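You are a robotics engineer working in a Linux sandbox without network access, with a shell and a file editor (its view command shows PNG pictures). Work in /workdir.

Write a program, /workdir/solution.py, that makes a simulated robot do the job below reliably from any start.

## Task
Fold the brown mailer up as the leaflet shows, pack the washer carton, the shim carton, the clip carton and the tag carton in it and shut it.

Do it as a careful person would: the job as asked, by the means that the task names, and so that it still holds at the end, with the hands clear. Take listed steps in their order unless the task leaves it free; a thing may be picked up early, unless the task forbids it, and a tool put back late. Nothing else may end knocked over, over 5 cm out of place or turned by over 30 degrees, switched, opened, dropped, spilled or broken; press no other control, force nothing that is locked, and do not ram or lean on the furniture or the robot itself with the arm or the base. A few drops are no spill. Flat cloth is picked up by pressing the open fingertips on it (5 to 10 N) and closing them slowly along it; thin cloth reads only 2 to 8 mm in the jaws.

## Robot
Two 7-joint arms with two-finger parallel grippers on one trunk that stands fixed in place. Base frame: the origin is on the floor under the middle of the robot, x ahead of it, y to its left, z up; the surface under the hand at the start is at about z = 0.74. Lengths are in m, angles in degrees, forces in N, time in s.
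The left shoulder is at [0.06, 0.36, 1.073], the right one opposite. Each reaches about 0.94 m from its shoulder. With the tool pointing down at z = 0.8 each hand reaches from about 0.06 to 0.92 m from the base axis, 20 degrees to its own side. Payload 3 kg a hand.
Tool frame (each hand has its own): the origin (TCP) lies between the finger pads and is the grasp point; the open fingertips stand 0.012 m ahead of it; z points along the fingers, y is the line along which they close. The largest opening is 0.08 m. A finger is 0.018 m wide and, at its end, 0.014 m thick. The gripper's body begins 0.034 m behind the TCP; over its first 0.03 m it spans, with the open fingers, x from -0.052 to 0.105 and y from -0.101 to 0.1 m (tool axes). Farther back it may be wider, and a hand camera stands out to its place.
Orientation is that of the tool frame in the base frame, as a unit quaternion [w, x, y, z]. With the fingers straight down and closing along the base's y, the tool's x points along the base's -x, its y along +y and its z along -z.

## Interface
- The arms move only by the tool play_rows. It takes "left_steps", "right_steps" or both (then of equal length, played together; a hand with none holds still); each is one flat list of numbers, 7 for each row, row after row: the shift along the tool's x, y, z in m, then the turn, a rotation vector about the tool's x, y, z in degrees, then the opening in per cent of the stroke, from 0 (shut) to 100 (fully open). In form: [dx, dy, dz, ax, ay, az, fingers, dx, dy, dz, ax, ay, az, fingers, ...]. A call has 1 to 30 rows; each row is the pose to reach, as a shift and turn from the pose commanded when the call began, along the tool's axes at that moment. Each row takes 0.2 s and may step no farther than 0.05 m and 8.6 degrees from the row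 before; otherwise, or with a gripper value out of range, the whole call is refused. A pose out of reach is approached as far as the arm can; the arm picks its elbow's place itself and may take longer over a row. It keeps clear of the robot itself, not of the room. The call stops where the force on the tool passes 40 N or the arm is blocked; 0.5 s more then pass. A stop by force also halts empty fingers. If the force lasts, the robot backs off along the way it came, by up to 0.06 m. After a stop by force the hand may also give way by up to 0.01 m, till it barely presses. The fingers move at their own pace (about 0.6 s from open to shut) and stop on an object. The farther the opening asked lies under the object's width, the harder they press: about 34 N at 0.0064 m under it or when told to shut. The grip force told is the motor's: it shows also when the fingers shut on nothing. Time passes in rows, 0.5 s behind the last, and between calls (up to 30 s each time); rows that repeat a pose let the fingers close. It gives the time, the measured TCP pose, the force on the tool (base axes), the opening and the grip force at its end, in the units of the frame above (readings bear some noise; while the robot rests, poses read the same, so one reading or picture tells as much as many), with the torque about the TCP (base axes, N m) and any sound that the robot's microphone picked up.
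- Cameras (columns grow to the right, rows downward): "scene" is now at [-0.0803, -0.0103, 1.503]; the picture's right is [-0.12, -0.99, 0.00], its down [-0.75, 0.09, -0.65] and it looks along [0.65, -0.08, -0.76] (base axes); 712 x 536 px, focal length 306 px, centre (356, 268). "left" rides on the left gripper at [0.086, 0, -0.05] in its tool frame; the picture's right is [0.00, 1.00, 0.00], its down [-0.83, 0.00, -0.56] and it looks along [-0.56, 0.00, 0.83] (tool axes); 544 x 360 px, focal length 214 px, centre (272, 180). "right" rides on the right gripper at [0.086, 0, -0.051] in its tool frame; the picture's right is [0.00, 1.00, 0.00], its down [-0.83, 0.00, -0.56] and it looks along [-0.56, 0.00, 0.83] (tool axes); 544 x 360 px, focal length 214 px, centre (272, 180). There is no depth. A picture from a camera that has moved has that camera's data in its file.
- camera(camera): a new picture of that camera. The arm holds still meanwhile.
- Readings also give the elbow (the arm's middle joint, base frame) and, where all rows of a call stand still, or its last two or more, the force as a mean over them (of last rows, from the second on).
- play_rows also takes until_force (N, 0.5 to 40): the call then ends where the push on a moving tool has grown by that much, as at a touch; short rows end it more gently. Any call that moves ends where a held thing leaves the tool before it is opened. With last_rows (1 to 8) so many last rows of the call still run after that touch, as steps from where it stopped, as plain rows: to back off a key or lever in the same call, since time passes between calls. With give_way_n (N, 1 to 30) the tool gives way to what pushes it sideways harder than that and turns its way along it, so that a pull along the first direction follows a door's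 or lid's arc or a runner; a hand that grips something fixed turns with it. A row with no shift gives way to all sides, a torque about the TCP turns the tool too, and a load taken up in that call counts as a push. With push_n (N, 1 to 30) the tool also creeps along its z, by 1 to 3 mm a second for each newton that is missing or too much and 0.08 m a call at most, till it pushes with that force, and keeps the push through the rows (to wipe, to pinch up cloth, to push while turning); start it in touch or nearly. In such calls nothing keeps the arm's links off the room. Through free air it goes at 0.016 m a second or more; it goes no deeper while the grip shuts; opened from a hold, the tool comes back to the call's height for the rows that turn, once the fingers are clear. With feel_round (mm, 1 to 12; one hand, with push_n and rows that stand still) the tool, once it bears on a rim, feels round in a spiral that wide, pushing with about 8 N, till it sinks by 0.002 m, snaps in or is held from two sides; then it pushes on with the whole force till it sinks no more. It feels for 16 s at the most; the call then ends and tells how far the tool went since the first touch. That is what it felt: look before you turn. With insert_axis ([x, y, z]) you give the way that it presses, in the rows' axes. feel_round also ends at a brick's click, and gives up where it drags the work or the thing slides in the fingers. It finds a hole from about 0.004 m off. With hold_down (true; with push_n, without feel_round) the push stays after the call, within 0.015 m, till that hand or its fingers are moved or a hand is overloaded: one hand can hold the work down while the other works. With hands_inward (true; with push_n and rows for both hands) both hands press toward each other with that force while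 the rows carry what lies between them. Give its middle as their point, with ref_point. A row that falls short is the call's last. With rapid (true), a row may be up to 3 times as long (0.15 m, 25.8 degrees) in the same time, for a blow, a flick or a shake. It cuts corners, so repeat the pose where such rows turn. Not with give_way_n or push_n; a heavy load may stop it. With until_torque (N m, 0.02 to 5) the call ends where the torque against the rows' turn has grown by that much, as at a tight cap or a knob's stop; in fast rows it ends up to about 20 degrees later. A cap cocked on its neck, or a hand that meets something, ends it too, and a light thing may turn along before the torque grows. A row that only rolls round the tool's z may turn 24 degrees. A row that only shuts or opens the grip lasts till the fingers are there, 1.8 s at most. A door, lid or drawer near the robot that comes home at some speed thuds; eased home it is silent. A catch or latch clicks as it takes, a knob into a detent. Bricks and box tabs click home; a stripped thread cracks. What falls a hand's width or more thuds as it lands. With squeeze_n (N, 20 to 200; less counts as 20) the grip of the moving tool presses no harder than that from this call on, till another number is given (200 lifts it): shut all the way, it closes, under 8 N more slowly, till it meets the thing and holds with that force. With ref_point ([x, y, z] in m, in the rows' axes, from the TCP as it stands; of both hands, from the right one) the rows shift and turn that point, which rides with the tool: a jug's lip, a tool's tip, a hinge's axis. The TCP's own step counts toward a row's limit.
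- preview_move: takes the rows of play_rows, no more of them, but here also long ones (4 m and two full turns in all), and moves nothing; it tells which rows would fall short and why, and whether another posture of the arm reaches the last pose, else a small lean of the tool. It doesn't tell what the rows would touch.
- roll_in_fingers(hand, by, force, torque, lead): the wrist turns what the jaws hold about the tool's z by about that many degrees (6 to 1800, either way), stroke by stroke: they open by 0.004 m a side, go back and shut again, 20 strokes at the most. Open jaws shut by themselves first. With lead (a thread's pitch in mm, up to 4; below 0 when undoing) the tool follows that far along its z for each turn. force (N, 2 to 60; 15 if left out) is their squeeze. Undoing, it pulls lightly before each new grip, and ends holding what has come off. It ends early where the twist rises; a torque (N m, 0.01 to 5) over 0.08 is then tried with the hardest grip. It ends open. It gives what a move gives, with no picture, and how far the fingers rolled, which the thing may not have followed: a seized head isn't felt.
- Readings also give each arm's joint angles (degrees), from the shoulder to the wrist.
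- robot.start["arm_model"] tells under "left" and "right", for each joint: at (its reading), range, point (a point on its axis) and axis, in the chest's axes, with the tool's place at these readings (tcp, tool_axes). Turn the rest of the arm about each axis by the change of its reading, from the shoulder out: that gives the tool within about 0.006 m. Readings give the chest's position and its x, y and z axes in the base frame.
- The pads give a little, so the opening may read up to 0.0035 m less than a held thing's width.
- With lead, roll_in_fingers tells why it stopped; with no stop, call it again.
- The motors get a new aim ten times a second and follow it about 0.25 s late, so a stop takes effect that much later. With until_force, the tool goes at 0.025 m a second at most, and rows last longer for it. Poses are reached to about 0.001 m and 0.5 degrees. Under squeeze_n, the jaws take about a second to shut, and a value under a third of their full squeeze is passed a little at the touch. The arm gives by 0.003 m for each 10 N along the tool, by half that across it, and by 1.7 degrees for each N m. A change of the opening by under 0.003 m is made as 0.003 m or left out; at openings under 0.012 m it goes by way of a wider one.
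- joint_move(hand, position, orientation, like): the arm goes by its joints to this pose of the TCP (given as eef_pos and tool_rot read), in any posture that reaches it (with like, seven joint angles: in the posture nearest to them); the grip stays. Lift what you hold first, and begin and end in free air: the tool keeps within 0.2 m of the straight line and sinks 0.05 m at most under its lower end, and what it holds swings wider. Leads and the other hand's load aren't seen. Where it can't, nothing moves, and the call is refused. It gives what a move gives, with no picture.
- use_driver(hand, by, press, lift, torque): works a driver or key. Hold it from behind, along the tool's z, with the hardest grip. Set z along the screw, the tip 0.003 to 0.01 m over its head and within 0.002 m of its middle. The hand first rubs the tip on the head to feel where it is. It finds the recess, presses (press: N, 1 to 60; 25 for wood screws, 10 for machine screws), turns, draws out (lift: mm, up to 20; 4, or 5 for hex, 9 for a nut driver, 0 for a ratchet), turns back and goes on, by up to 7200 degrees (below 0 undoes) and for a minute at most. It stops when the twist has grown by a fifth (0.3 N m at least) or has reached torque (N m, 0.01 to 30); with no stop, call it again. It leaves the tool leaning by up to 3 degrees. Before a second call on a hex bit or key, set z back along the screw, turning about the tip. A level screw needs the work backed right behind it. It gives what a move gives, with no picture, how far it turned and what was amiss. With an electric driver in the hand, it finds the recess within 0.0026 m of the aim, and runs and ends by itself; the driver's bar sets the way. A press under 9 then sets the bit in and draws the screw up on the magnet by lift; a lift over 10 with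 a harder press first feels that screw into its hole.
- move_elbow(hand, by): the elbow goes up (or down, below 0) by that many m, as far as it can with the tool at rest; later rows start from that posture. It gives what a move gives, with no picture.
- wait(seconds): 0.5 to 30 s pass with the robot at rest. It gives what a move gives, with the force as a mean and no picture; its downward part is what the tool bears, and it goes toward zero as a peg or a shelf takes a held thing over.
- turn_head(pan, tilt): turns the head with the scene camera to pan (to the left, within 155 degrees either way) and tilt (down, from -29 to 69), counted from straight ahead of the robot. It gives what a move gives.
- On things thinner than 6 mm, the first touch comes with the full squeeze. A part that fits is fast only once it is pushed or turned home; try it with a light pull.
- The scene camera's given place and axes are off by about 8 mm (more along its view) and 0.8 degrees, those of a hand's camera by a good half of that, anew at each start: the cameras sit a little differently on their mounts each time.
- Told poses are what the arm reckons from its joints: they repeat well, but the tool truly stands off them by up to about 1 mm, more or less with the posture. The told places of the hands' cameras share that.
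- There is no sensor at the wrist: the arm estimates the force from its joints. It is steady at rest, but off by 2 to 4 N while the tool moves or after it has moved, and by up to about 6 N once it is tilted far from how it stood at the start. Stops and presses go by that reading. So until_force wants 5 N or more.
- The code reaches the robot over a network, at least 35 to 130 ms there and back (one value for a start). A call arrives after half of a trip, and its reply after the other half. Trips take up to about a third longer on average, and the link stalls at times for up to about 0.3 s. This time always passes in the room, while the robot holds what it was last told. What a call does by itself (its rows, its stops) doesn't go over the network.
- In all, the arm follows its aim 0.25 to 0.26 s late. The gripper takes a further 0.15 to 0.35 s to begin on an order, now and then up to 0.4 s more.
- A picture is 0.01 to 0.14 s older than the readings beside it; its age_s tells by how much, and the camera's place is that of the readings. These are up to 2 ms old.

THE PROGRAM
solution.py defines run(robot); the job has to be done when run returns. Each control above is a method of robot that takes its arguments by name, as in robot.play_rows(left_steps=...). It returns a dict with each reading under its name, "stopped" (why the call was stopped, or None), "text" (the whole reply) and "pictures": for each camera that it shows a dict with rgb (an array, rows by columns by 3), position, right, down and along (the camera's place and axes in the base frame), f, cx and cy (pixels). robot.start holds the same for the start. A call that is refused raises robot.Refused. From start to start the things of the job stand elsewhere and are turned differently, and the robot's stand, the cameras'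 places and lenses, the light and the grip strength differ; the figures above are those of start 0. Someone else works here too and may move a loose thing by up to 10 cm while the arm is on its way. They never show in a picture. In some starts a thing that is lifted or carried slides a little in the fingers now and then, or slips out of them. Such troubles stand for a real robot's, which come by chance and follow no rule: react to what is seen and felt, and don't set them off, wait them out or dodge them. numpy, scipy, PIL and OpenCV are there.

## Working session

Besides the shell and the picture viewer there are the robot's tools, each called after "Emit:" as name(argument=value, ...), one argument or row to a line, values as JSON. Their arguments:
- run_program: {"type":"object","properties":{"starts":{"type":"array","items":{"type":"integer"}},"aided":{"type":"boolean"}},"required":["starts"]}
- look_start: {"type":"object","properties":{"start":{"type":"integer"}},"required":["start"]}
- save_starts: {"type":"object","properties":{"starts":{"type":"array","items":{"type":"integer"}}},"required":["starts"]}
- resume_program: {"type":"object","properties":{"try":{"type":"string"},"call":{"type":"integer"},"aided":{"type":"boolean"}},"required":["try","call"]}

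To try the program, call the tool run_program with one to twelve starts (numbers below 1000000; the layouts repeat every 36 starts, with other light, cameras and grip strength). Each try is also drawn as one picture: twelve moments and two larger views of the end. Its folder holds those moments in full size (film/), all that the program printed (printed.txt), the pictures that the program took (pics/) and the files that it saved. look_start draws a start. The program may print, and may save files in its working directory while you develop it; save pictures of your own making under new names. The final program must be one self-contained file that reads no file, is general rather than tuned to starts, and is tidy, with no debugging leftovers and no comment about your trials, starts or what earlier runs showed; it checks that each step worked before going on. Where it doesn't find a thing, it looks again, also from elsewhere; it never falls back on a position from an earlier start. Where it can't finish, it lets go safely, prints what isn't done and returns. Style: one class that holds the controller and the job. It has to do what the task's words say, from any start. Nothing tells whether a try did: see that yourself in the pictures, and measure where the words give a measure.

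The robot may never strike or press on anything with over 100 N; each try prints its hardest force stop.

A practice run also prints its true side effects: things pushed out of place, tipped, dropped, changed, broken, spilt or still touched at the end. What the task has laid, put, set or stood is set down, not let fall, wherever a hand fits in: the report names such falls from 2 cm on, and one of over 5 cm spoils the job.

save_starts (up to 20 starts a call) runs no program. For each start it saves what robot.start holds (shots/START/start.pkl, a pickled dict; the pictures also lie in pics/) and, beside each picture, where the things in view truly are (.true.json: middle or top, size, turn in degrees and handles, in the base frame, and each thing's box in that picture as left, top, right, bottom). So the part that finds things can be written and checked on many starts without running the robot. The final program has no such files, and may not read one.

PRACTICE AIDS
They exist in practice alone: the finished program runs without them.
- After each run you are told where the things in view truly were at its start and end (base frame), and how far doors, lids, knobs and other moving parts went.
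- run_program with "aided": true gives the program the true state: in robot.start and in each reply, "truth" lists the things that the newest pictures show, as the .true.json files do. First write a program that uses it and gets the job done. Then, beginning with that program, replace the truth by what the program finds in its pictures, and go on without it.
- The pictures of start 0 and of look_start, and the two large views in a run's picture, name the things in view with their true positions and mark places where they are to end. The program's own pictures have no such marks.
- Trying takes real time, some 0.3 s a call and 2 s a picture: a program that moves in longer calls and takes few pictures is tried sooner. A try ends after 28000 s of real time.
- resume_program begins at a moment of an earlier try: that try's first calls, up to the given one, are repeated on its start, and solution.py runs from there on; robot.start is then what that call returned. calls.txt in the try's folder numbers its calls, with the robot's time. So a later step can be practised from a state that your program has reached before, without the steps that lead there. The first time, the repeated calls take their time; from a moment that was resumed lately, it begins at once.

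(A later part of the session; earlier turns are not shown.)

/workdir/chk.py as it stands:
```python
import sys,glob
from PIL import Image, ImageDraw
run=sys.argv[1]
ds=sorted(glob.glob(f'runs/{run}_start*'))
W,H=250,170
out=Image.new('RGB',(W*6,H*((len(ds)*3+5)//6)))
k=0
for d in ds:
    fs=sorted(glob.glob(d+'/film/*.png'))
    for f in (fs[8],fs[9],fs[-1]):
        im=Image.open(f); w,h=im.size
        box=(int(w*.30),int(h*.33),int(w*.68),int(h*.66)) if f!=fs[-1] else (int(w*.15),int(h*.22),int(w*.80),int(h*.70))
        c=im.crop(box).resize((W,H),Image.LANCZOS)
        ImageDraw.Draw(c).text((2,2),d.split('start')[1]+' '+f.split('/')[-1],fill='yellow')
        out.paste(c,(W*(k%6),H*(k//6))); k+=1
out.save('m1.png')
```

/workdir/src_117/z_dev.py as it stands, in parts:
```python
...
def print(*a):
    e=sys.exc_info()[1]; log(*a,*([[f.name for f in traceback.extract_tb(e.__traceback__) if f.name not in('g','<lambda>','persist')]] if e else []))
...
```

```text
truly, at the start (base frame, m): brown mailer middle [0.555, -0.046, 0.741], turned -110.0 degrees; washer carton middle [0.809, 0.234, 0.749], turned 55.0 degrees; brown mailer inside top [0.559, -0.047, 0.743], turned -110.0 degrees; shim carton middle [0.684, 0.191, 0.749], turned -43.0 degrees; clip carton middle [0.456, -0.331, 0.749], turned 47.0 degrees; tag carton middle [0.706, -0.304, 0.749], turned 150.0 degrees; brown mailer left inner wall middle [0.623, 0.142, 0.741], turned to 0.0 degrees (shut 90.0, open 0.0); brown mailer left wall top middle [0.611, 0.11, 0.741], turned to 0.0 degrees (shut 90.0, open 0.0); brown mailer right back ear middle [0.598, -0.19, 0.741], turned to 0.0 degrees (shut 90.0, open 0.0); brown mailer right lid wing middle [0.687, -0.21, 0.741], turned to 0.0 degrees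 (shut 90.0, open 0.0); brown mailer left outer wall middle [0.599, 0.077, 0.741], turned to -0.0 degrees (shut 90.0, open 0.0); brown mailer right wall top middle [0.499, -0.201, 0.741], turned to 0.0 degrees (shut 90.0, open 0.0); brown mailer right inner wall middle [0.488, -0.233, 0.741], turned to 0.0 degrees (shut 90.0, open 0.0); brown mailer right outer wall middle [0.511, -0.168, 0.741], turned to -0.0 degrees (shut 90.0, open 0.0); brown mailer left back ear middle [0.68, 0.038, 0.741], turned to 0.0 degrees (shut 90.0, open 0.0); brown mailer left front ear middle [0.512, 0.099, 0.741], turned to -0.0 degrees (shut 90.0, open 0.0)
truly, at the end (base frame, m): knurled nut middle [0.538, -0.415, 0.749], turned -90.0 degrees; thick washer middle [0.538, -0.485, 0.744], turned -90.0 degrees; clamp strap middle [0.613, -0.45, 0.746], turned -90.0 degrees; brown mailer left wall top middle [0.493, 0.095, 0.805], turned to 87.9 degrees (shut 90.0, open 0.0); brown mailer right wall top middle [0.493, -0.096, 0.805], turned to 86.4 degrees (shut 90.0, open 0.0); die holder middle [0.493, -0.66, 0.749], turned -90.0 degrees; brown mailer left outer wall middle [0.493, 0.098, 0.773], turned to 89.6 degrees (shut 90.0, open 0.0); brown mailer right outer wall middle [0.493, -0.099, 0.773], turned to 89.6 degrees (shut 90.0, open 0.0); brown mailer right inner wall middle [0.493, -0.092, 0.774], turned to 92.9 degrees (shut 90.0, open 0.0); brown mailer left lid wing middle [0.494, 0.082, 0.78], turned to 100.9 degrees (shut 90.0, open 0.0); brown mailer right lid wing middle [0.494, -0.083, 0.78], turned to 99.5 degrees (shut 90.0, open 0.0); tee bolt middle [0.698, -0.485, 0.776], turned -90.0 degrees; heel block middle [0.698, -0.42, 0.75], turned -90.0 degrees
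truly, parts that move: brown mailer left inner wall turns from 90 (shut) to 0 (open) degrees: 0 at the start, 0 to 118.8 on the way, 91.4 at the end; brown mailer left wall top turns from 90 (shut) to 0 (open) degrees: 0 at the start, 0 to 99.2 on the way, 87.9 at the end; brown mailer right back ear turns from 90 (shut) to 0 (open) degrees: 0 at the start, -64.8 to 152.1 on the way, 89.5 at the end; brown mailer right lid wing turns from 90 (shut) to 0 (open) degrees: 0 at the start, -9.3 to 168.4 on the way, 99.5 at the end; brown mailer left outer wall turns from 90 (shut) to 0 (open) degrees: -0 at the start, -0.2 to 90.4 on the way, 89.6 at the end; brown mailer right wall top turns from 90 (shut) to 0 (open) degrees: 0 at the start, 0 to 98.8 on the way, 86.4 at the end; brown mailer right inner wall turns from 90 (shut) to 0 (open) degrees: 0 at the start, 0 to 115.8 on the way, 92.9 at the end; brown mailer right outer wall turns from 90 (shut) to 0 (open) degrees: -0 at the start, -0.9 to 90.4 on the way, 89.6 at the end
The mailer is packed and shut.

start 234: the program ran to its end; ended at 827 s after 442 calls; force stops 0; side effects: none; picture: runs/117_start234/film.png
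truly, at the start (base frame, m): brown mailer middle [0.508, -0.019, 0.741], turned -128.0 degrees; washer carton middle [0.421, 0.275, 0.749], turned -171.0 degrees; brown mailer inside top [0.511, -0.022, 0.743], turned -128.0 degrees; shim carton middle [0.672, 0.256, 0.749], turned -83.0 degrees; clip carton middle [0.662, -0.336, 0.749], turned -166.0 degrees; tag carton middle [0.509, -0.289, 0.749], turned -56.0 degrees; brown mailer left inner wall middle [0.629, 0.138, 0.741], turned to 0.0 degrees (shut 90.0, open 0.0); brown mailer left wall top middle [0.608, 0.111, 0.741], turned to 0.0 degrees (shut 90.0, open 0.0); brown mailer left outer wall middle [0.587, 0.084, 0.741], turned to -0.0 degrees (shut 90.0, open 0.0); brown mailer left front ear middle [0.511, 0.131, 0.741], turned to -0.0 degrees (shut 90.0, open 0.0); brown mailer left back ear middle [0.652, 0.022, 0.741], turned to 0.0 degrees (shut 90.0, open 0.0); brown mailer right back ear middle [0.505, -0.17, 0.741], turned to 0.0 degrees (shut 90.0, open 0.0); brown mailer right lid wing middle [0.583, -0.217, 0.741], turned to 0.0 degrees (shut 90.0, open 0.0); brown mailer right wall top middle [0.407, -0.15, 0.741], turned to 0.0 degrees (shut 90.0, open 0.0); brown mailer right inner wall middle [0.386, -0.177, 0.741], turned to 0.0 degrees (shut 90.0, open 0.0); brown mailer right outer wall middle [0.429, -0.122, 0.741], turned to -0.0 degrees (shut 90.0, open 0.0)
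truly, at the end (base frame, m): knurled nut middle [0.488, -0.465, 0.749], turned -90.0 degrees; thick washer middle [0.488, -0.535, 0.744], turned -90.0 degrees; brown mailer right wall top middle [0.441, -0.145, 0.805], turned to 87.9 degrees (shut 90.0, open 0.0); clamp strap middle [0.563, -0.5, 0.746], turned -90.0 degrees; brown mailer right outer wall middle [0.441, -0.148, 0.773], turned to 89.6 degrees (shut 90.0, open 0.0); brown mailer right inner wall middle [0.441, -0.141, 0.774], turned to 91.4 degrees (shut 90.0, open 0.0); brown mailer right lid wing middle [0.442, -0.133, 0.78], turned to 99.6 degrees (shut 90.0, open 0.0); heel block middle [0.648, -0.47, 0.75], turned -90.0 degrees; tee bolt middle [0.648, -0.535, 0.776], turned -90.0 degrees; brown mailer lid middle [0.443, -0.049, 0.803], turned to 91.3 degrees (shut 90.0, open 0.0); brown mailer left wall top middle [0.444, 0.046, 0.805], turned to 86.9 degrees (shut 90.0, open 0.0); die holder middle [0.443, -0.71, 0.749], turned -90.0 degrees; brown mailer front wall middle [0.383, -0.048, 0.773], turned to 89.8 degrees (shut 90.0, open 0.0)
truly, parts that move: brown mailer left inner wall turns from 90 (shut) to 0 (open) degrees: 0 at the start, 0 to 114.9 on the way, 92.5 at the end; brown mailer left wall top turns from 90 (shut) to 0 (open) degrees: 0 at the start, 0 to 99.2 on the way, 86.9 at the end; brown mailer left outer wall turns from 90 (shut) to 0 (open) degrees: -0 at the start, -0 to 90.4 on the way, 89.6 at the end; brown mailer left front ear turns from 90 (shut) to 0 (open) degrees: -0 at the start, -0 to 155.3 on the way, 89.5 at the end; brown mailer left back ear turns from 90 (shut) to 0 (open) degrees: 0 at the start, -38.6 to 153.6 on the way, 89.5 at the end; brown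 mailer right back ear turns from 90 (shut) to 0 (open) degrees: 0 at the start, -67.2 to 152.5 on the way, 89.5 at the end; brown mailer right lid wing turns from 90 (shut) to 0 (open) degrees: 0 at the start, -9.3 to 168.7 on the way, 99.6 at the end; brown mailer right wall top turns from 90 (shut) to 0 (open) degrees: 0 at the start, 0 to 99.3 on the way, 87.9 at the end
The mailer is packed and shut.

start 235: the program ran to its end; ended at 902 s after 461 calls; force stops 0; side effects: none; picture: runs/117_start235/film.png
truly, at the start (base frame, m): brown mailer middle [0.512, -0.021, 0.741], turned -74.0 degrees; washer carton middle [0.397, 0.273, 0.749], turned 117.0 degrees; brown mailer inside top [0.516, -0.019, 0.743], turned -74.0 degrees; shim carton middle [0.501, 0.356, 0.749], turned -126.0 degrees; clip carton middle [0.638, -0.276, 0.749], turned -126.0 degrees; tag carton middle [0.749, -0.17, 0.749], turned 164.0 degrees; brown mailer right wall top middle [0.558, -0.179, 0.741], turned to 0.0 degrees (shut 90.0, open 0.0); brown mailer right inner wall middle [0.568, -0.212, 0.741], turned to 0.0 degrees (shut 90.0, open 0.0); brown mailer left inner wall middle [0.456, 0.171, 0.741], turned to 0.0 degrees (shut 90.0, open 0.0); brown mailer right outer wall middle [0.548, -0.145, 0.741], turned to -0.0 degrees (shut 90.0, open 0.0); brown mailer left back ear middle [0.563, 0.121, 0.741], turned to 0.0 degrees (shut 90.0, open 0.0); brown mailer left wall top middle [0.466, 0.138, 0.741], turned to 0.0 degrees (shut 90.0, open 0.0); brown mailer left lid wing middle [0.654, 0.136, 0.741], turned to 0.0 degrees (shut 90.0, open 0.0); brown mailer right front ear middle [0.46, -0.162, 0.741], turned to -0.0 degrees (shut 90.0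, open 0.0); brown mailer right back ear middle [0.631, -0.112, 0.741], turned to 0.0 degrees (shut 90.0, open 0.0); brown mailer left outer wall middle [0.475, 0.104, 0.741], turned to -0.0 degrees (shut 90.0, open 0.0)
truly, at the end (base frame, m): knurled nut middle [0.488, -0.365, 0.749], turned -90.0 degrees; thick washer middle [0.488, -0.435, 0.744], turned -90.0 degrees; clamp strap middle [0.563, -0.4, 0.746], turned -90.0 degrees; brown mailer left wall top middle [0.436, 0.137, 0.805], turned to 87.9 degrees (shut 90.0, open 0.0); die holder middle [0.443, -0.61, 0.749], turned -90.0 degrees; brown mailer left outer wall middle [0.436, 0.14, 0.773], turned to 89.6 degrees (shut 90.0, open 0.0); brown mailer left lid wing middle [0.438, 0.125, 0.78], turned to 100.7 degrees (shut 90.0, open 0.0); tee bolt middle [0.648, -0.435, 0.776], turned -90.0 degrees; heel block middle [0.648, -0.37, 0.75], turned -90.0 degrees; slotted bolster middle [0.589, -0.61, 0.76], turned -90.0 degrees; brown mailer right wall top middle [0.447, -0.053, 0.805], turned to 88.6 degrees (shut 90.0, open 0.0); brown mailer lid middle [0.443, 0.042, 0.803], turned to 91.2 degrees (shut 90.0, open 0.0); brown mailer right outer wall middle [0.448, -0.056, 0.773], turned to 89.6 degrees (shut 90.0, open 0.0)
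truly, parts that move: brown mailer right wall top turns from 90 (shut) to 0 (open) degrees: 0 at the start, 0 to 99.3 on the way, 88.6 at the end; brown mailer right inner wall turns from 90 (shut) to 0 (open) degrees: 0 at the start, 0 to 119 on the way, 90.8 at the end; brown mailer left inner wall turns from 90 (shut) to 0 (open) degrees: 0 at the start, -0.1 to 119.6 on the way, 91.5 at the end; brown mailer right outer wall turns from 90 (shut) to 0 (open) degrees: -0 at the start, -0 to 90.4 on the way, 89.6 at the end; brown mailer left back ear turns from 90 (shut) to 0 (open) degrees: 0 at the start, -37.8 to 155.4 on the way, 89.5 at the end; brown mailer left wall top turns from 90 (shut) to 0 (open) degrees: 0 at the start, -0.1 to 99 on the way, 87.9 at the end; brown mailer left lid wing turns from 90 (shut) to 0 (open) degrees: 0 at the start, 0 to 170.3 on the way, 100.7 at the end; brown mailer right front ear turns from 90 (shut) to 0 (open) degrees: -0 at the start, -0 to 153.7 on the way, 89.5 at the end
The mailer is packed and shut.

start 236: the program ran to its end; ended at 841 s after 456 calls; force stops 0; side effects: none; picture: runs/117_start236/film.png
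truly, at the start (base frame, m): brown mailer middle [0.592, 0.135, 0.741], turned -94.0 degrees; washer carton middle [0.625, 0.399, 0.749], turned -121.0 degrees; brown mailer inside top [0.596, 0.135, 0.743], turned -94.0 degrees; shim carton middle [0.724, 0.418, 0.749], turned -135.0 degrees; clip carton middle [0.568, -0.197, 0.749], turned 154.0 degrees; tag carton middle [0.724, -0.083, 0.749], turned -172.0 degrees; brown mailer left inner wall middle [0.606, 0.334, 0.741], turned to 0.0 degrees (shut 90.0, open 0.0); brown mailer left wall top middle [0.603, 0.3, 0.741], turned to 0.0 degrees (shut 90.0, open 0.0); brown mailer left front ear middle [0.511, 0.262, 0.741], turned to -0.0 degrees (shut 90.0, open 0.0); brown mailer left outer wall middle [0.601, 0.265, 0.741], turned to -0.0 degrees (shut 90.0, open 0.0); brown mailer right inner wall middle [0.579, -0.063, 0.741], turned to 0.0 degrees (shut 90.0, open 0.0); brown mailer right wall top middle [0.581, -0.029, 0.741], turned to 0.0 degrees (shut 90.0, open 0.0); brown mailer left back ear middle [0.689, 0.25, 0.741], turned to 0.0 degrees (shut 90.0, open 0.0); brown mailer right outer wall middle [0.584, 0.006, 0.741], turned to -0.0 degrees (shut 90.0, open 0.0); knurled nut middle [0.538, -0.315, 0.749], turned -90.0 degrees; brown mailer right back ear middle [0.673, 0.008, 0.741], turned to 0.0 degrees (shut 90.0, open 0.0)
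truly, at the end (base frame, m): thick washer middle [0.538, -0.385, 0.744], turned -90.0 degrees; knurled nut middle [0.538, -0.315, 0.749], turned -90.0 degrees; brown mailer left wall top middle [0.496, 0.18, 0.805], turned to 88.0 degrees (shut 90.0, open 0.0); die holder middle [0.493, -0.56, 0.749], turned -90.0 degrees; brown mailer left outer wall middle [0.496, 0.183, 0.773], turned to 89.6 degrees (shut 90.0, open 0.0); brown mailer left inner wall middle [0.496, 0.176, 0.774], turned to 91.4 degrees (shut 90.0, open 0.0); brown mailer left lid wing middle [0.497, 0.168, 0.779], turned to 97.9 degrees (shut 90.0, open 0.0); clamp strap middle [0.613, -0.35, 0.746], turned -90.0 degrees; brown mailer lid middle [0.499, 0.085, 0.802], turned to 91.4 degrees (shut 90.0, open 0.0); brown mailer front wall middle [0.439, 0.083, 0.773], turned to 89.7 degrees (shut 90.0, open 0.0); slotted bolster middle [0.639, -0.56, 0.76], turned -90.0 degrees; tee bolt middle [0.698, -0.385, 0.776], turned -90.0 degrees; heel block middle [0.698, -0.32, 0.75], turned -90.0 degrees
truly, parts that move: brown mailer left inner wall turns from 90 (shut) to 0 (open) degrees: 0 at the start, 0 to 119.2 on the way, 91.4 at the end; brown mailer left wall top turns from 90 (shut) to 0 (open) degrees: 0 at the start, 0 to 99.2 on the way, 88 at the end; brown mailer left front ear turns from 90 (shut) to 0 (open) degrees: -0 at the start, -0 to 151.4 on the way, 89.5 at the end; brown mailer left outer wall turns from 90 (shut) to 0 (open) degrees: -0 at the start, -0.5 to 90.4 on the way, 89.6 at the end; brown mailer right inner wall turns from 90 (shut) to 0 (open) degrees: 0 at the start, 0 to 116.1 on the way, 92.1 at the end; brown mailer right wall top turns from 90 (shut) to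 0 (open) degrees: 0 at the start, 0 to 99.1 on the way, 87.3 at the end; brown mailer left back ear turns from 90 (shut) to 0 (open) degrees: 0 at the start, -39 to 151.8 on the way, 89.5 at the end; brown mailer right outer wall turns from 90 (shut) to 0 (open) degrees: -0 at the start, -0 to 90.4 on the way, 89.6 at the end
The mailer is packed and shut.

start 237: the program ran to its end; ended at 862 s after 449 calls; force stops 0; side effects: none; picture: runs/117_start237/film.png
truly, at the start (base frame, m): brown mailer middle [0.56, -0.156, 0.741], turned -89.0 degrees; washer carton middle [0.611, 0.206, 0.749], turned -136.0 degrees; brown mailer inside top [0.564, -0.155, 0.743], turned -89.0 degrees; shim carton middle [0.459, 0.178, 0.749], turned -55.0 degrees; clip carton middle [0.423, -0.363, 0.749], turned 102.0 degrees; tag carton middle [0.765, -0.331, 0.749], turned -2.0 degrees; brown mailer right front ear middle [0.474, -0.279, 0.741], turned to -0.0 degrees (shut 90.0, open 0.0); brown mailer left inner wall middle [0.555, 0.044, 0.741], turned to 0.0 degrees (shut 90.0, open 0.0); brown mailer right wall top middle [0.564, -0.32, 0.741], turned to 0.0 degrees (shut 90.0, open 0.0); brown mailer left wall top middle [0.556, 0.009, 0.741], turned to 0.0 degrees (shut 90.0, open 0.0); brown mailer right outer wall middle [0.563, -0.285, 0.741], turned to -0.0 degrees (shut 90.0, open 0.0); brown mailer right inner wall middle [0.565, -0.355, 0.741], turned to 0.0 degrees (shut 90.0, open 0.0); brown mailer left front ear middle [0.467, -0.037, 0.741], turned to -0.0 degrees (shut 90.0, open 0.0); brown mailer left outer wall middle [0.556, -0.026, 0.741], turned to -0.0 degrees (shut 90.0, open 0.0); brown mailer front wall middle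 [0.469, -0.158, 0.741], turned to 0.0 degrees (shut 90.0, open 0.0); knurled nut middle [0.538, -0.515, 0.749], turned -90.0 degrees
truly, at the end (base frame, m): brown mailer right wall top middle [0.494, -0.186, 0.805], turned to 87.6 degrees (shut 90.0, open 0.0); knurled nut middle [0.538, -0.515, 0.749], turned -90.0 degrees; brown mailer right outer wall middle [0.494, -0.189, 0.773], turned to 89.6 degrees (shut 90.0, open 0.0); brown mailer right inner wall middle [0.494, -0.182, 0.774], turned to 91.8 degrees (shut 90.0, open 0.0); brown mailer right lid wing middle [0.495, -0.173, 0.779], turned to 100.0 degrees (shut 90.0, open 0.0); thick washer middle [0.538, -0.585, 0.744], turned -90.0 degrees; clamp strap middle [0.613, -0.55, 0.746], turned -90.0 degrees; brown mailer lid middle [0.496, -0.09, 0.802], turned to 91.3 degrees (shut 90.0, open 0.0); brown mailer front wall middle [0.436, -0.09, 0.773], turned to 89.6 degrees (shut 90.0, open 0.0); brown mailer back wall middle [0.554, -0.091, 0.773], turned to 90.7 degrees (shut 90.0, open 0.0)
truly, parts that move: brown mailer right front ear turns from 90 (shut) to 0 (open) degrees: -0 at the start, -0 to 152.7 on the way, 89.5 at the end; brown mailer left inner wall turns from 90 (shut) to 0 (open) degrees: 0 at the start, 0 to 117.1 on the way, 91.9 at the end; brown mailer right wall top turns from 90 (shut) to 0 (open) degrees: 0 at the start, 0 to 99.2 on the way, 87.6 at the end; brown mailer left wall top turns from 90 (shut) to 0 (open) degrees: 0 at the start, 0 to 99.4 on the way, 87.4 at the end; brown mailer right outer wall turns from 90 (shut) to 0 (open) degrees: -0 at the start, -0.4 to 90.4 on the way, 89.6 at the end; brown mailer right inner wall turns from 90 (shut) to 0 (open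) degrees: 0 at the start, 0 to 118.6 on the way, 91.8 at the end; brown mailer left front ear turns from 90 (shut) to 0 (open) degrees: -0 at the start, -0 to 151.2 on the way, 89.5 at the end; brown mailer left outer wall turns from 90 (shut) to 0 (open) degrees: -0 at the start, -0 to 90.4 on the way, 89.6 at the end
The mailer is packed and shut.

start 238: the program ran to its end; ended at 1026 s after 579 calls; force stops 2, the hardest at 40 N; side effects: none; picture: runs/117_start238/film.png
truly, at the start (base frame, m): brown mailer middle [0.476, -0.001, 0.741], turned -99.0 degrees; washer carton middle [0.726, 0.264, 0.749], turned -31.0 degrees; brown mailer inside top [0.48, -0.002, 0.743], turned -99.0 degrees; shim carton middle [0.632, 0.195, 0.749], turned 31.0 degrees; clip carton middle [0.534, -0.274, 0.749], turned 146.0 degrees; tag carton middle [0.721, -0.28, 0.749], turned -20.0 degrees; brown mailer right inner wall middle [0.446, -0.198, 0.741], turned to 0.0 degrees (shut 90.0, open 0.0); brown mailer right wall top middle [0.451, -0.164, 0.741], turned to 0.0 degrees (shut 90.0, open 0.0); brown mailer left inner wall middle [0.505, 0.196, 0.741], turned to 0.0 degrees (shut 90.0, open 0.0); brown mailer left wall top middle [0.5, 0.162, 0.741], turned to 0.0 degrees (shut 90.0, open 0.0); brown mailer right back ear middle [0.546, -0.134, 0.741], turned to 0.0 degrees (shut 90.0, open 0.0); brown mailer right outer wall middle [0.456, -0.129, 0.741], turned to -0.0 degrees (shut 90.0, open 0.0); brown mailer left outer wall middle [0.495, 0.128, 0.741], turned to -0.0 degrees (shut 90.0, open 0.0); knurled nut middle [0.488, -0.415, 0.749], turned -90.0 degrees; brown mailer left front ear middle [0.406, 0.132, 0.741], turned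 to -0.0 degrees (shut 90.0, open 0.0); brown mailer right lid wing middle [0.637, -0.137, 0.741], turned to 0.0 degrees (shut 90.0, open 0.0)
truly, at the end (base frame, m): knurled nut middle [0.488, -0.415, 0.749], turned -90.0 degrees; thick washer middle [0.488, -0.485, 0.744], turned -90.0 degrees; clamp strap middle [0.563, -0.45, 0.746], turned -90.0 degrees; brown mailer right wall top middle [0.441, -0.097, 0.805], turned to 87.9 degrees (shut 90.0, open 0.0); brown mailer left wall top middle [0.445, 0.093, 0.805], turned to 87.5 degrees (shut 90.0, open 0.0); tee bolt middle [0.648, -0.485, 0.776], turned -90.0 degrees; heel block middle [0.648, -0.42, 0.75], turned -90.0 degrees; die holder middle [0.443, -0.66, 0.749], turned -90.0 degrees; brown mailer right outer wall middle [0.441, -0.1, 0.773], turned to 89.6 degrees (shut 90.0, open 0.0); brown mailer left outer wall middle [0.446, 0.097, 0.773], turned to 89.6 degrees (shut 90.0, open 0.0); brown mailer right inner wall middle [0.441, -0.093, 0.774], turned to 91.5 degrees (shut 90.0, open 0.0); brown mailer right lid wing middle [0.442, -0.086, 0.78], turned to 97.9 degrees (shut 90.0, open 0.0); brown mailer left inner wall middle [0.445, 0.09, 0.774], turned to 91.9 degrees (shut 90.0, open 0.0); brown mailer left lid wing middle [0.446, 0.081, 0.78], turned to 100.1 degrees (shut 90.0, open 0.0); slotted bolster middle [0.589, -0.66, 0.76], turned -90.0 degrees
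truly, parts that move: brown mailer right inner wall turns from 90 (shut) to 0 (open) degrees: 0 at the start, 0 to 119.4 on the way, 91.5 at the end; brown mailer right wall top turns from 90 (shut) to 0 (open) degrees: 0 at the start, -0.2 to 99.2 on the way, 87.9 at the end; brown mailer left inner wall turns from 90 (shut) to 0 (open) degrees: 0 at the start, 0 to 119.2 on the way, 91.9 at the end; brown mailer left wall top turns from 90 (shut) to 0 (open) degrees: 0 at the start, 0 to 99.3 on the way, 87.5 at the end; brown mailer right back ear turns from 90 (shut) to 0 (open) degrees: 0 at the start, -69.5 to 152.5 on the way, 89.5 at the end; brown mailer right outer wall turns from 90 (shut) to 0 (open) degrees: -0 at the start, -0 to 90.4 on the way, 89.6 at the end; brown mailer left outer wall turns from 90 (shut) to 0 (open) degrees: -0 at the start, -0 to 90.4 on the way, 89.6 at the end; brown mailer left front ear turns from 90 (shut) to 0 (open) degrees: -0 at the start, -0 to 154.2 on the way, 89.5 at the end
Setback: stopped in row 7 (left hand): the force on the tool passed its limit at 40 N (the readings are from after the stop); the commanded pose is now the measured one
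Setback: stopped in row 1 (right hand): the force on the tool passed its limit at 40 N (the readings are from after the stop); the commanded pose is now the measured one
The mailer is packed and shut.
```

```bash
cd /workdir; python3 chk.py 117
```

```text
(no output)
```

View /workdir/m1.png

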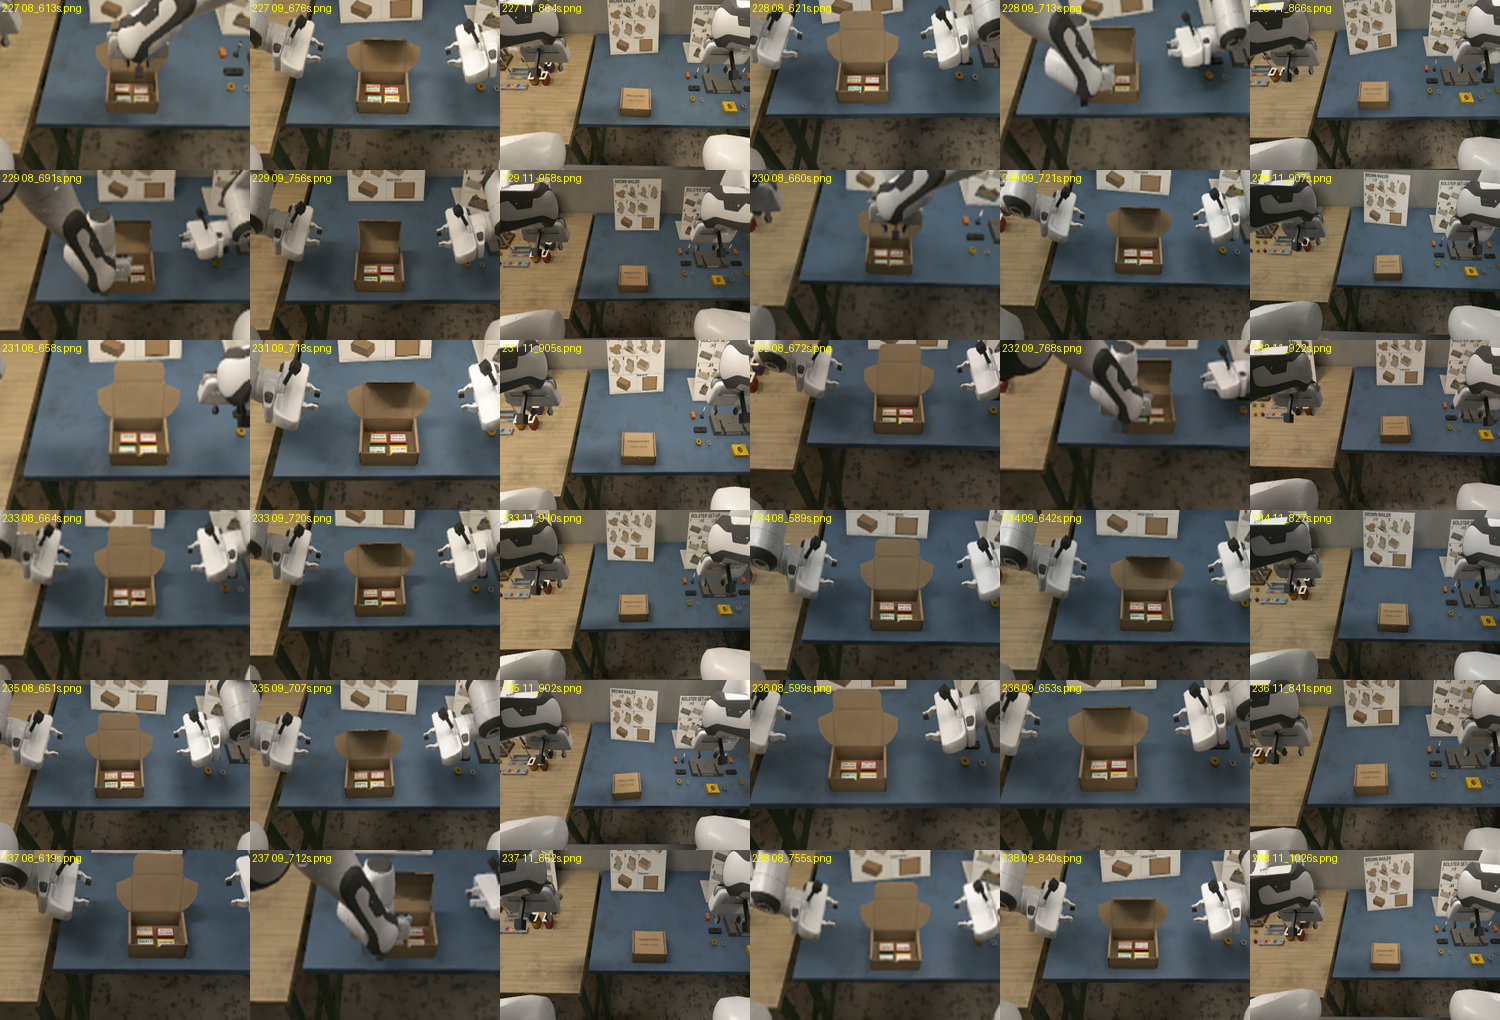

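```bash
cd /workdir && ls runs/117_start238; head -3 runs/117_start238/calls.txt; python3 - <<'EOF'
import glob
def seq(d):
    L=[l.split() for l in open(d+'/calls.txt') if l[0].isdigit()]
    o=[];p=0
    for l in L:
        t=float(l[1]); o.append((int(l[0]),t,t-p,l[3])); p=t
    return o
# a carry into the box: camera, two moves, shutting the jaws, then the long move
for d in sorted(glob.glob('runs/117_start*')):
    s=seq(d); out=[]
    for i in range(len(s)-9):
        n=[x[3] for x in s[i:i+6]]
        if n==['camera']+['play_rows']*5 and 0.9<s[i+1][2]<1.5 and 1.1<s[i+2][2]<1.9 and 2.3<s[i+3][2]<3.3:
            k=i+4; r=[]
            while s[k][3]=='play_rows' and len(r)<6: r.append('%.1f'%s[k][2]); k+=1
            out.append('#%d:'%s[i][0]+'/'.join(r))
    print(d[-3:],len(out),' '.join(out))
EOF
```

```text
calls.txt
film
film.png
pics
printed.txt
solution.py
1 1.6 s joint_move
2 3.4 s joint_move
3 4.5 s turn_head
227 8 #44:1.5/1.6/1.8/1.9/1.2/2.2 #57:1.8/1.5/1.8/2.0/1.2/1.4 #69:3.7/1.5/1.8/2.2/1.3/1.4 #82:3.4/1.6/1.7/2.0/1.2 #268:6.6/3.2/1.7/2.2/1.2/1.4 #286:6.6/1.4/3.1/1.8/2.2/1.1 #306:6.6/1.8/3.5/1.8/2.2/1.1 #325:6.6/3.2/1.7/2.0/1.2/1.4
228 6 #24:2.2/1.6/1.8/2.0/1.3/1.4 #58:2.2/1.7/1.8/2.1/1.2/1.5 #71:1.2/1.6/1.8/2.3/1.2/0.8 #249:6.8/3.2/1.8/2.0/1.2/1.5 #287:6.6/1.8/3.3/1.8/2.2/1.2 #306:6.6/1.6/3.2/1.8/2.0/1.3
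229 6 #24:1.9/2.0/1.8/1.9/1.2/1.4 #57:2.5/1.6/1.7/2.0/1.2/0.9 #244:6.6/0.9/3.1/1.8/2.0/1.1 #282:6.5/0.8/3.1/1.8/1.9/1.2 #302:6.3/3.2/1.8/2.1/1.2/1.3 #320:6.4/3.2/1.7/2.0/1.1/1.4
230 8 #44:2.7/1.7/1.7/2.2/1.1/1.4 #57:1.4/1.5/1.7/2.0/1.1/1.4 #70:2.3/1.6/1.7/2.2/1.1/1.4 #83:3.4/1.6/1.7/2.2/1.1 #272:6.5/0.8/3.1/1.7/2.0/1.1 #310:6.6/1.5/3.2/1.7/2.0/1.1 #330:6.5/1.0/3.3/1.7/2.2/1.1 #349:6.5/1.0/3.1/1.8/2.1/1.2
231 6 #44:3.4/1.5/1.8/2.2/1.2/1.4 #56:3.3/1.6/1.8/2.2/1.2/1.5 #69:2.4/1.6/1.8/2.2/1.2/1.4 #81:2.9/1.9/1.8/2.2/1.2 #307:6.6/1.8/3.2/1.8/2.0/1.3 #346:6.6/3.2/1.8/2.0/1.2/1.4
232 7 #24:3.0/1.7/1.8/2.0/1.4/1.4 #49:2.2/1.7/1.8/2.2/1.2/1.5 #83:1.4/1.7/1.8/2.2/1.2 #279:6.6/1.9/3.2/1.8/2.2/1.2 #298:6.6/1.1/3.2/1.8/2.2/1.2 #318:6.7/3.2/1.8/2.1/1.2/1.4 #336:5.7/3.2/1.8/2.1/1.2/1.4
233 7 #44:1.9/1.6/1.8/2.0/1.3/1.4 #57:2.4/1.6/1.8/2.2/1.2/1.4 #70:2.4/1.6/1.8/2.1/1.2 #244:6.6/1.0/3.1/1.9/2.0/1.9 #282:6.7/1.5/3.2/1.8/2.0/1.2 #302:6.1/3.6/1.8/2.0/1.2/1.3 #320:6.8/1.6/3.1/1.8/2.2/1.3
234 6 #24:2.5/1.6/1.8/2.1/1.2/1.3 #58:1.4/1.5/1.8/2.2/1.1/0.8 #248:6.6/3.2/1.7/1.9/1.2/1.3 #266:5.5/3.2/1.7/2.4/1.1/1.5 #285:6.6/1.2/3.1/1.8/1.9/1.3 #304:7.3/1.0/3.2/1.7/2.1/1.9
235 7 #24:3.1/2.0/1.9/2.0/1.2/1.5 #57:2.6/1.7/1.9/2.1/1.2/1.5 #70:2.7/1.7/1.8/2.3/1.2/0.9 #265:6.6/1.6/3.3/1.8/2.3/1.2 #284:6.6/1.2/3.3/1.8/2.1/1.2 #304:6.6/2.0/3.2/1.9/2.3/1.2 #323:6.6/2.1/3.2/1.8/2.3/1.2
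236 7 #24:2.7/1.6/1.7/2.0/1.1/1.4 #61:2.2/1.5/1.7/2.0/1.3/1.4 #73:1.8/1.5/1.8/2.1/1.2 #260:6.5/1.4/3.1/1.8/2.1/1.2 #279:6.5/0.8/3.1/1.8/2.1/1.2 #299:6.6/1.3/3.2/1.8/1.9/1.2 #318:6.7/1.6/3.1/1.8/2.1/1.2
237 7 #24:2.6/1.6/1.8/2.1/1.2/1.6 #37:3.4/1.6/1.8/1.9/1.2/1.4 #70:2.4/1.9/1.8/2.2/1.2/0.8 #255:6.6/1.2/3.2/1.8/2.2/1.2 #274:6.6/3.2/1.7/2.2/1.2/1.4 #293:6.6/3.2/1.7/2.2/1.2/1.4 #311:6.6/1.7/3.2/1.8/2.0/1.2
238 7 #24:2.7/1.6/1.7/2.1/1.2/1.3 #57:1.9/1.6/1.7/2.2/1.1 #290:6.1/1.8/2.5/1.2/0.9 #343:4.0/3.1/1.8/1.9/1.1/1.4 #380:6.5/1.6/3.1/1.8/2.1/1.2 #400:6.6/0.7/3.2/1.7/2.0/1.1 #419:6.6/1.7/3.2/1.7/2.2/1.1
```

View /workdir/runs/117_start238/film.png

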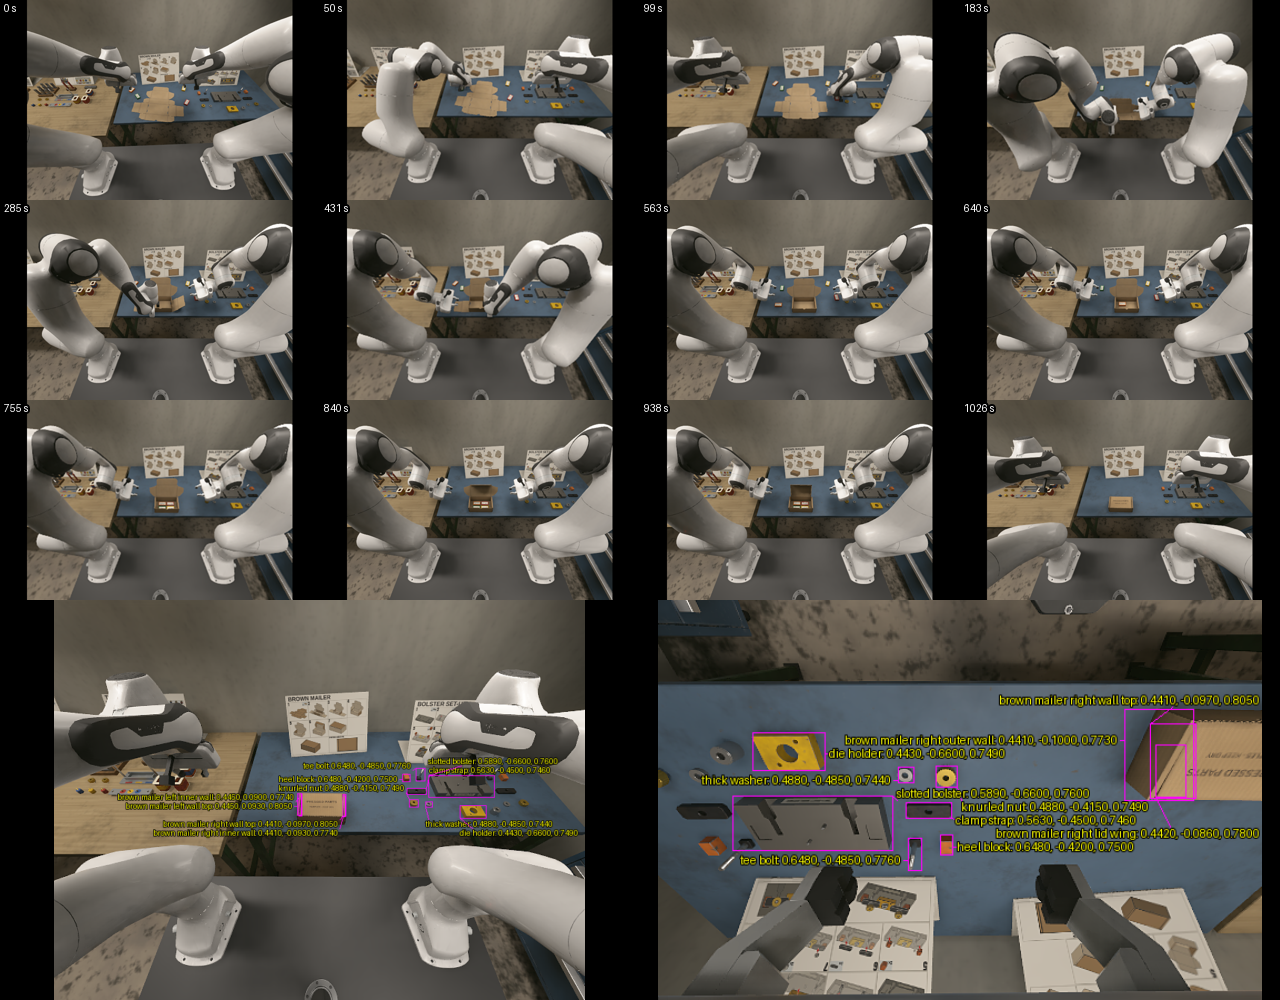

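```bash
cd /workdir && python3 - <<'EOF'
import glob
def seq(d):
    L=[l.split() for l in open(d+'/calls.txt') if l[0].isdigit()]
    o=[];p=0
    for l in L:
        t=float(l[1]); o.append((int(l[0]),t,t-p,l[3])); p=t
    return o
def show(d,a,b):
    s=seq(d); print(d[-3:],' '.join((f'#{n}' if n%10==0 else '')+{'play_rows':'%.1f'%dt,'camera':'C','joint_move':'J','turn_head':'H','wait':'W'}[k] for n,t,dt,k in s if a<=n<=b))
show('runs/117_start238',100,300); print(); show('runs/117_start238',425,579); print(); show('runs/117_start237',315,449)
for d in sorted(glob.glob('runs/117_start*')):
    s=seq(d); out=[]
    for i in range(len(s)-9):
        n=[x[3] for x in s[i:i+6]]
        if n==['camera']+['play_rows']*5 and s[i+1][2]<2.2 and 1.0<s[i+2][2]<2.4 and 2.1<s[i+3][2]<4.0 and s[i-1][3]=='play_rows' and s[i-2][3]=='joint_move':
            k=i+4; r=[]
            while s[k][3]=='play_rows' and len(r)<6: r.append(s[k][2]); k+=1
            long=r[0]>3.9
            kind='stow' if long and any(2.9<x<3.8 for x in r[1:3]) else 'park' if not long and len(r)>4 and 1.6<r[2]<2.0 else '?'+'/'.join('%.1f'%x for x in r)
            out.append(f'{kind}#{s[i][0]}')
    print(d[-3:],' '.join(out))
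EOF
ls runs/117_start238/pics | grep png | awk -F_ '$1>=300 && $1<=345' | tr '\n' ' '
```

```text
238 #1001.2 1.1 1.2 1.1 1.1 1.2 1.1 1.2 1.1 1.2 #1101.1 1.1 W 5.3 2.1 2.6 1.7 1.4 1.7 0.8 #120J C 7.4 J C 2.9 4.2 1.8 1.3 W #1302.7 2.6 3.8 1.7 1.4 W 2.8 0.7 0.9 J #140C 1.0 0.8 J C 2.4 1.7 1.8 2.1 2.0 #1500.7 2.2 0.7 2.2 0.7 J C 0.9 0.7 J #160C 2.4 1.7 2.2 4.5 1.8 0.7 J C C #1704.7 2.2 2.1 2.4 1.7 2.4 1.7 1.7 1.8 2.5 #1801.8 1.7 1.7 2.0 1.7 2.0 1.7 2.1 1.8 1.7 #1902.0 1.0 2.5 2.0 0.7 2.2 0.7 2.1 0.8 J #200C 0.8 J C C 5.1 3.2 2.3 1.7 2.4 #2101.7 1.8 1.7 2.2 1.7 2.5 1.6 1.9 2.0 J #2202.3 2.1 2.0 2.1 2.4 0.7 J C 3.0 3.8 #2301.8 1.3 W 2.7 2.6 3.3 1.7 1.4 W 2.8 #2400.7 1.0 J C 1.0 0.7 J C 1.0 J #250C 2.6 1.7 2.2 4.5 1.7 0.8 J C C #2605.3 2.1 2.2 2.3 1.8 2.4 1.8 2.2 1.7 2.0 #2701.7 2.5 1.6 2.1 2.0 1.9 2.1 2.4 J C #280J C C 3.4 J 0.9 J C J 1.5 #290C 1.1 1.3 2.7 6.1 1.8 2.5 1.2 0.9 J #3002.2

238 3.2 1.7 2.2 1.1 1.4 #430J 1.4 C 1.8 J C J C C 3.2 #440J 1.0 J 2.9 2.5 1.8 1.7 1.2 2.5 1.3 #4502.2 2.5 J C J C C J C J #460C C 3.7 J 2.9 2.2 0.9 J 1.5 2.7 #4706.6 3.3 1.8 2.1 2.0 1.7 1.1 2.6 1.3 2.2 #4802.5 J C J C C J C J C #490C 3.4 J 2.9 2.2 J 1.8 4.9 2.2 W #5003.5 1.8 1.1 2.6 1.3 2.2 2.5 J C 0.7 #510J C C 3.5 J 3.0 2.1 J 1.8 4.9 #5201.6 W 3.5 1.8 1.1 2.6 1.3 1.9 2.6 0.7 #530J C J C C J C J C C #5403.4 J 2.5 1.3 1.2 1.1 1.2 1.1 J 1.6 #5506.5 0.8 2.9 J C J 2.9 2.3 3.2 1.5 #5601.9 1.5 1.2 1.1 1.2 W 2.4 1.3 J C #570J C C 4.2 C 1.8 1.2 J 1.0 J

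237 6.6 1.7 3.2 1.8 2.0 #3201.2 1.4 J 1.0 C 1.8 J C J C #330C 4.0 J 3.0 2.2 1.0 J 1.6 2.4 6.7 #3403.4 1.8 2.2 1.9 1.8 1.2 2.6 1.4 2.2 2.6 #350J C J C C J C J C C #3603.9 J 3.1 2.2 J 1.8 5.0 1.6 W 3.6 #3701.8 1.2 2.5 1.4 2.2 2.6 J C 0.8 J #380C C 4.2 J 3.0 2.2 J 1.8 5.0 1.6 #390W 3.6 1.8 1.1 2.6 1.5 2.2 2.5 0.8 J #400C J C C J C J C C 3.5 #410J 2.6 1.4 1.1 1.2 1.2 1.2 1.0 J 1.5 #4206.6 0.8 3.0 J C J 3.0 2.5 3.2 1.5 #4302.0 1.6 1.1 1.2 1.2 W 2.4 1.2 J C #440J C C 4.1 C 1.9 1.3 J 1.0 J
227 park#44 park#57 park#69 park#82 stow#268 stow#286 stow#306 stow#325
228 park#24 park#58 park#71 stow#249 stow#267 stow#287 stow#306
229 park#24 park#57 stow#244 stow#282 stow#302 stow#320
230 park#44 park#57 park#70 park#83 stow#272 stow#310 stow#330 stow#349
231 park#44 park#56 park#69 park#81 stow#307 stow#327 stow#346
232 park#24 park#49 park#83 stow#279 stow#298 stow#318 stow#336
233 park#44 park#57 park#70 stow#244 stow#282 stow#302 stow#320
234 park#24 park#58 stow#248 stow#266 stow#285 stow#304
235 park#24 park#57 park#70 stow#265 stow#284 stow#304 stow#323
236 park#24 park#61 park#73 stow#260 stow#279 stow#299 stow#318
237 park#24 park#37 park#70 stow#255 stow#274 stow#293 stow#311
238 park#24 park#57 ?6.1/1.8/2.5/1.2/0.9#290 stow#343 stow#380 stow#400 stow#419
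318_left.png 320_right.png 321_scene.png 326_scene.png 329_left.png 340_left.png 345_left.png 
```

```bash
cd /workdir && python3 - <<'EOF'
import cv2,numpy as np
def seq(d):
    L=[l.split() for l in open(d+'/calls.txt') if l[0].isdigit()]
    o=[];p=0
    for l in L:
        t=float(l[1]); o.append((int(l[0]),t,t-p,l[3])); p=t
    return o
s=seq('runs/117_start231'); print(' '.join((f'#{n}:' if n%10==0 else '')+{'play_rows':'%.1f'%dt,'camera':'C','joint_move':'J','turn_head':'H','wait':'W'}[k] for n,t,dt,k in s if 255<=n<=312))
ims=[cv2.imread(f'runs/117_start238/pics/{n}.png') for n in ('329_left','340_left','345_left')]
cv2.imwrite('m1.png',np.hstack(ims))
EOF
```

```text
2.0 2.3 J C J #260:C C 2.6 J 1.0 J C J 1.6 C #270:1.3 1.3 4.0 6.6 1.0 3.2 1.8 2.2 1.2 1.3 #280:J 1.5 C 1.8 C 1.1 J J 3.0 2.2 #290:1.6 1.8 1.1 2.6 1.4 2.2 2.6 J C J #300:C C 1.1 J 1.0 J 1.4 C 1.2 1.4 #310:2.8 6.6 1.8
```

View /workdir/m1.png

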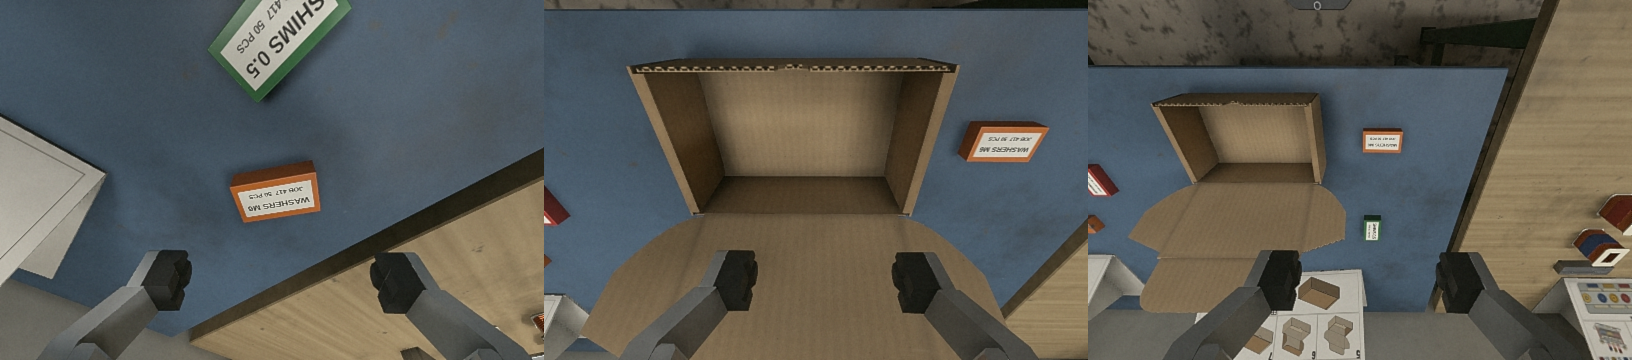

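```bash
cd /workdir; cmp solution.py final_117.py && cmp solution.py runs/117_start238/solution.py && echo identical; grep -n "print(\|open(\|import \|truth\|^class " solution.py; grep -n "^ *# [^-]" solution.py | cut -c1-150; tail -8 solution.py
```

```text
identical
7:from collections import namedtuple
8:from contextlib import suppress
9:from functools import partial
10:from itertools import product
12:import cv2
13:import numpy as np
14:from scipy.optimize import least_squares, minimize
15:from scipy.spatial.transform import Rotation
69:class Setback(Exception):
73:class Blocked(Setback):
372:class MailerJob:
1607:                print("Setback:", setback)
1634:        print("Not done: " + "; ".join(name for name, _ in stages) if stages else "The mailer is packed and shut.")
34:# How far off a hand camera's and the head camera's mount may be: three shifts, three turns.
38:# Tones are log(red / blue) and log(green^2 / (red blue)), counted from those of the card.
42:# A carton's colour: the span of directions from white in those two tones, and the least distance.
45:# The table's map: rows run ahead, columns to the left.
49:# The mailer: half the card's thickness, half the floor's depth, wall height, lid length.
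51:# Each carton's place in the box: the hand's u and v, and how far the carton juts out toward the lid.
56:# Joint angles that choose the arm's posture for each kind of work; both arms read alike.
1043:            # Jaws that lean outward lift the lining as they shut, so that its tabs do not wedge on the floor.
1048:            # Jaws that are off the wall's middle push the box sideways against the holding hand.
1053:            # Under the palm's press, shutting and opening the jaws sweeps the tabs over their slots.
1263:        # The hand's body stays above the walls; its lean keeps the outer finger off the side wall.
1411:        # Once the flap is in, the hand leans back so that the front finger comes up over the lid's corner.
1432:    # Each stage looks first, does what is missing, and tells whether it has been seen to be complete.
                    self.withdraw(side)
                self.rest(side)
        print("Not done: " + "; ".join(name for name, _ in stages) if stages else "The mailer is packed and shut.")


def run(robot):
    job = MailerJob(robot)
    job.work(job.stages())
```

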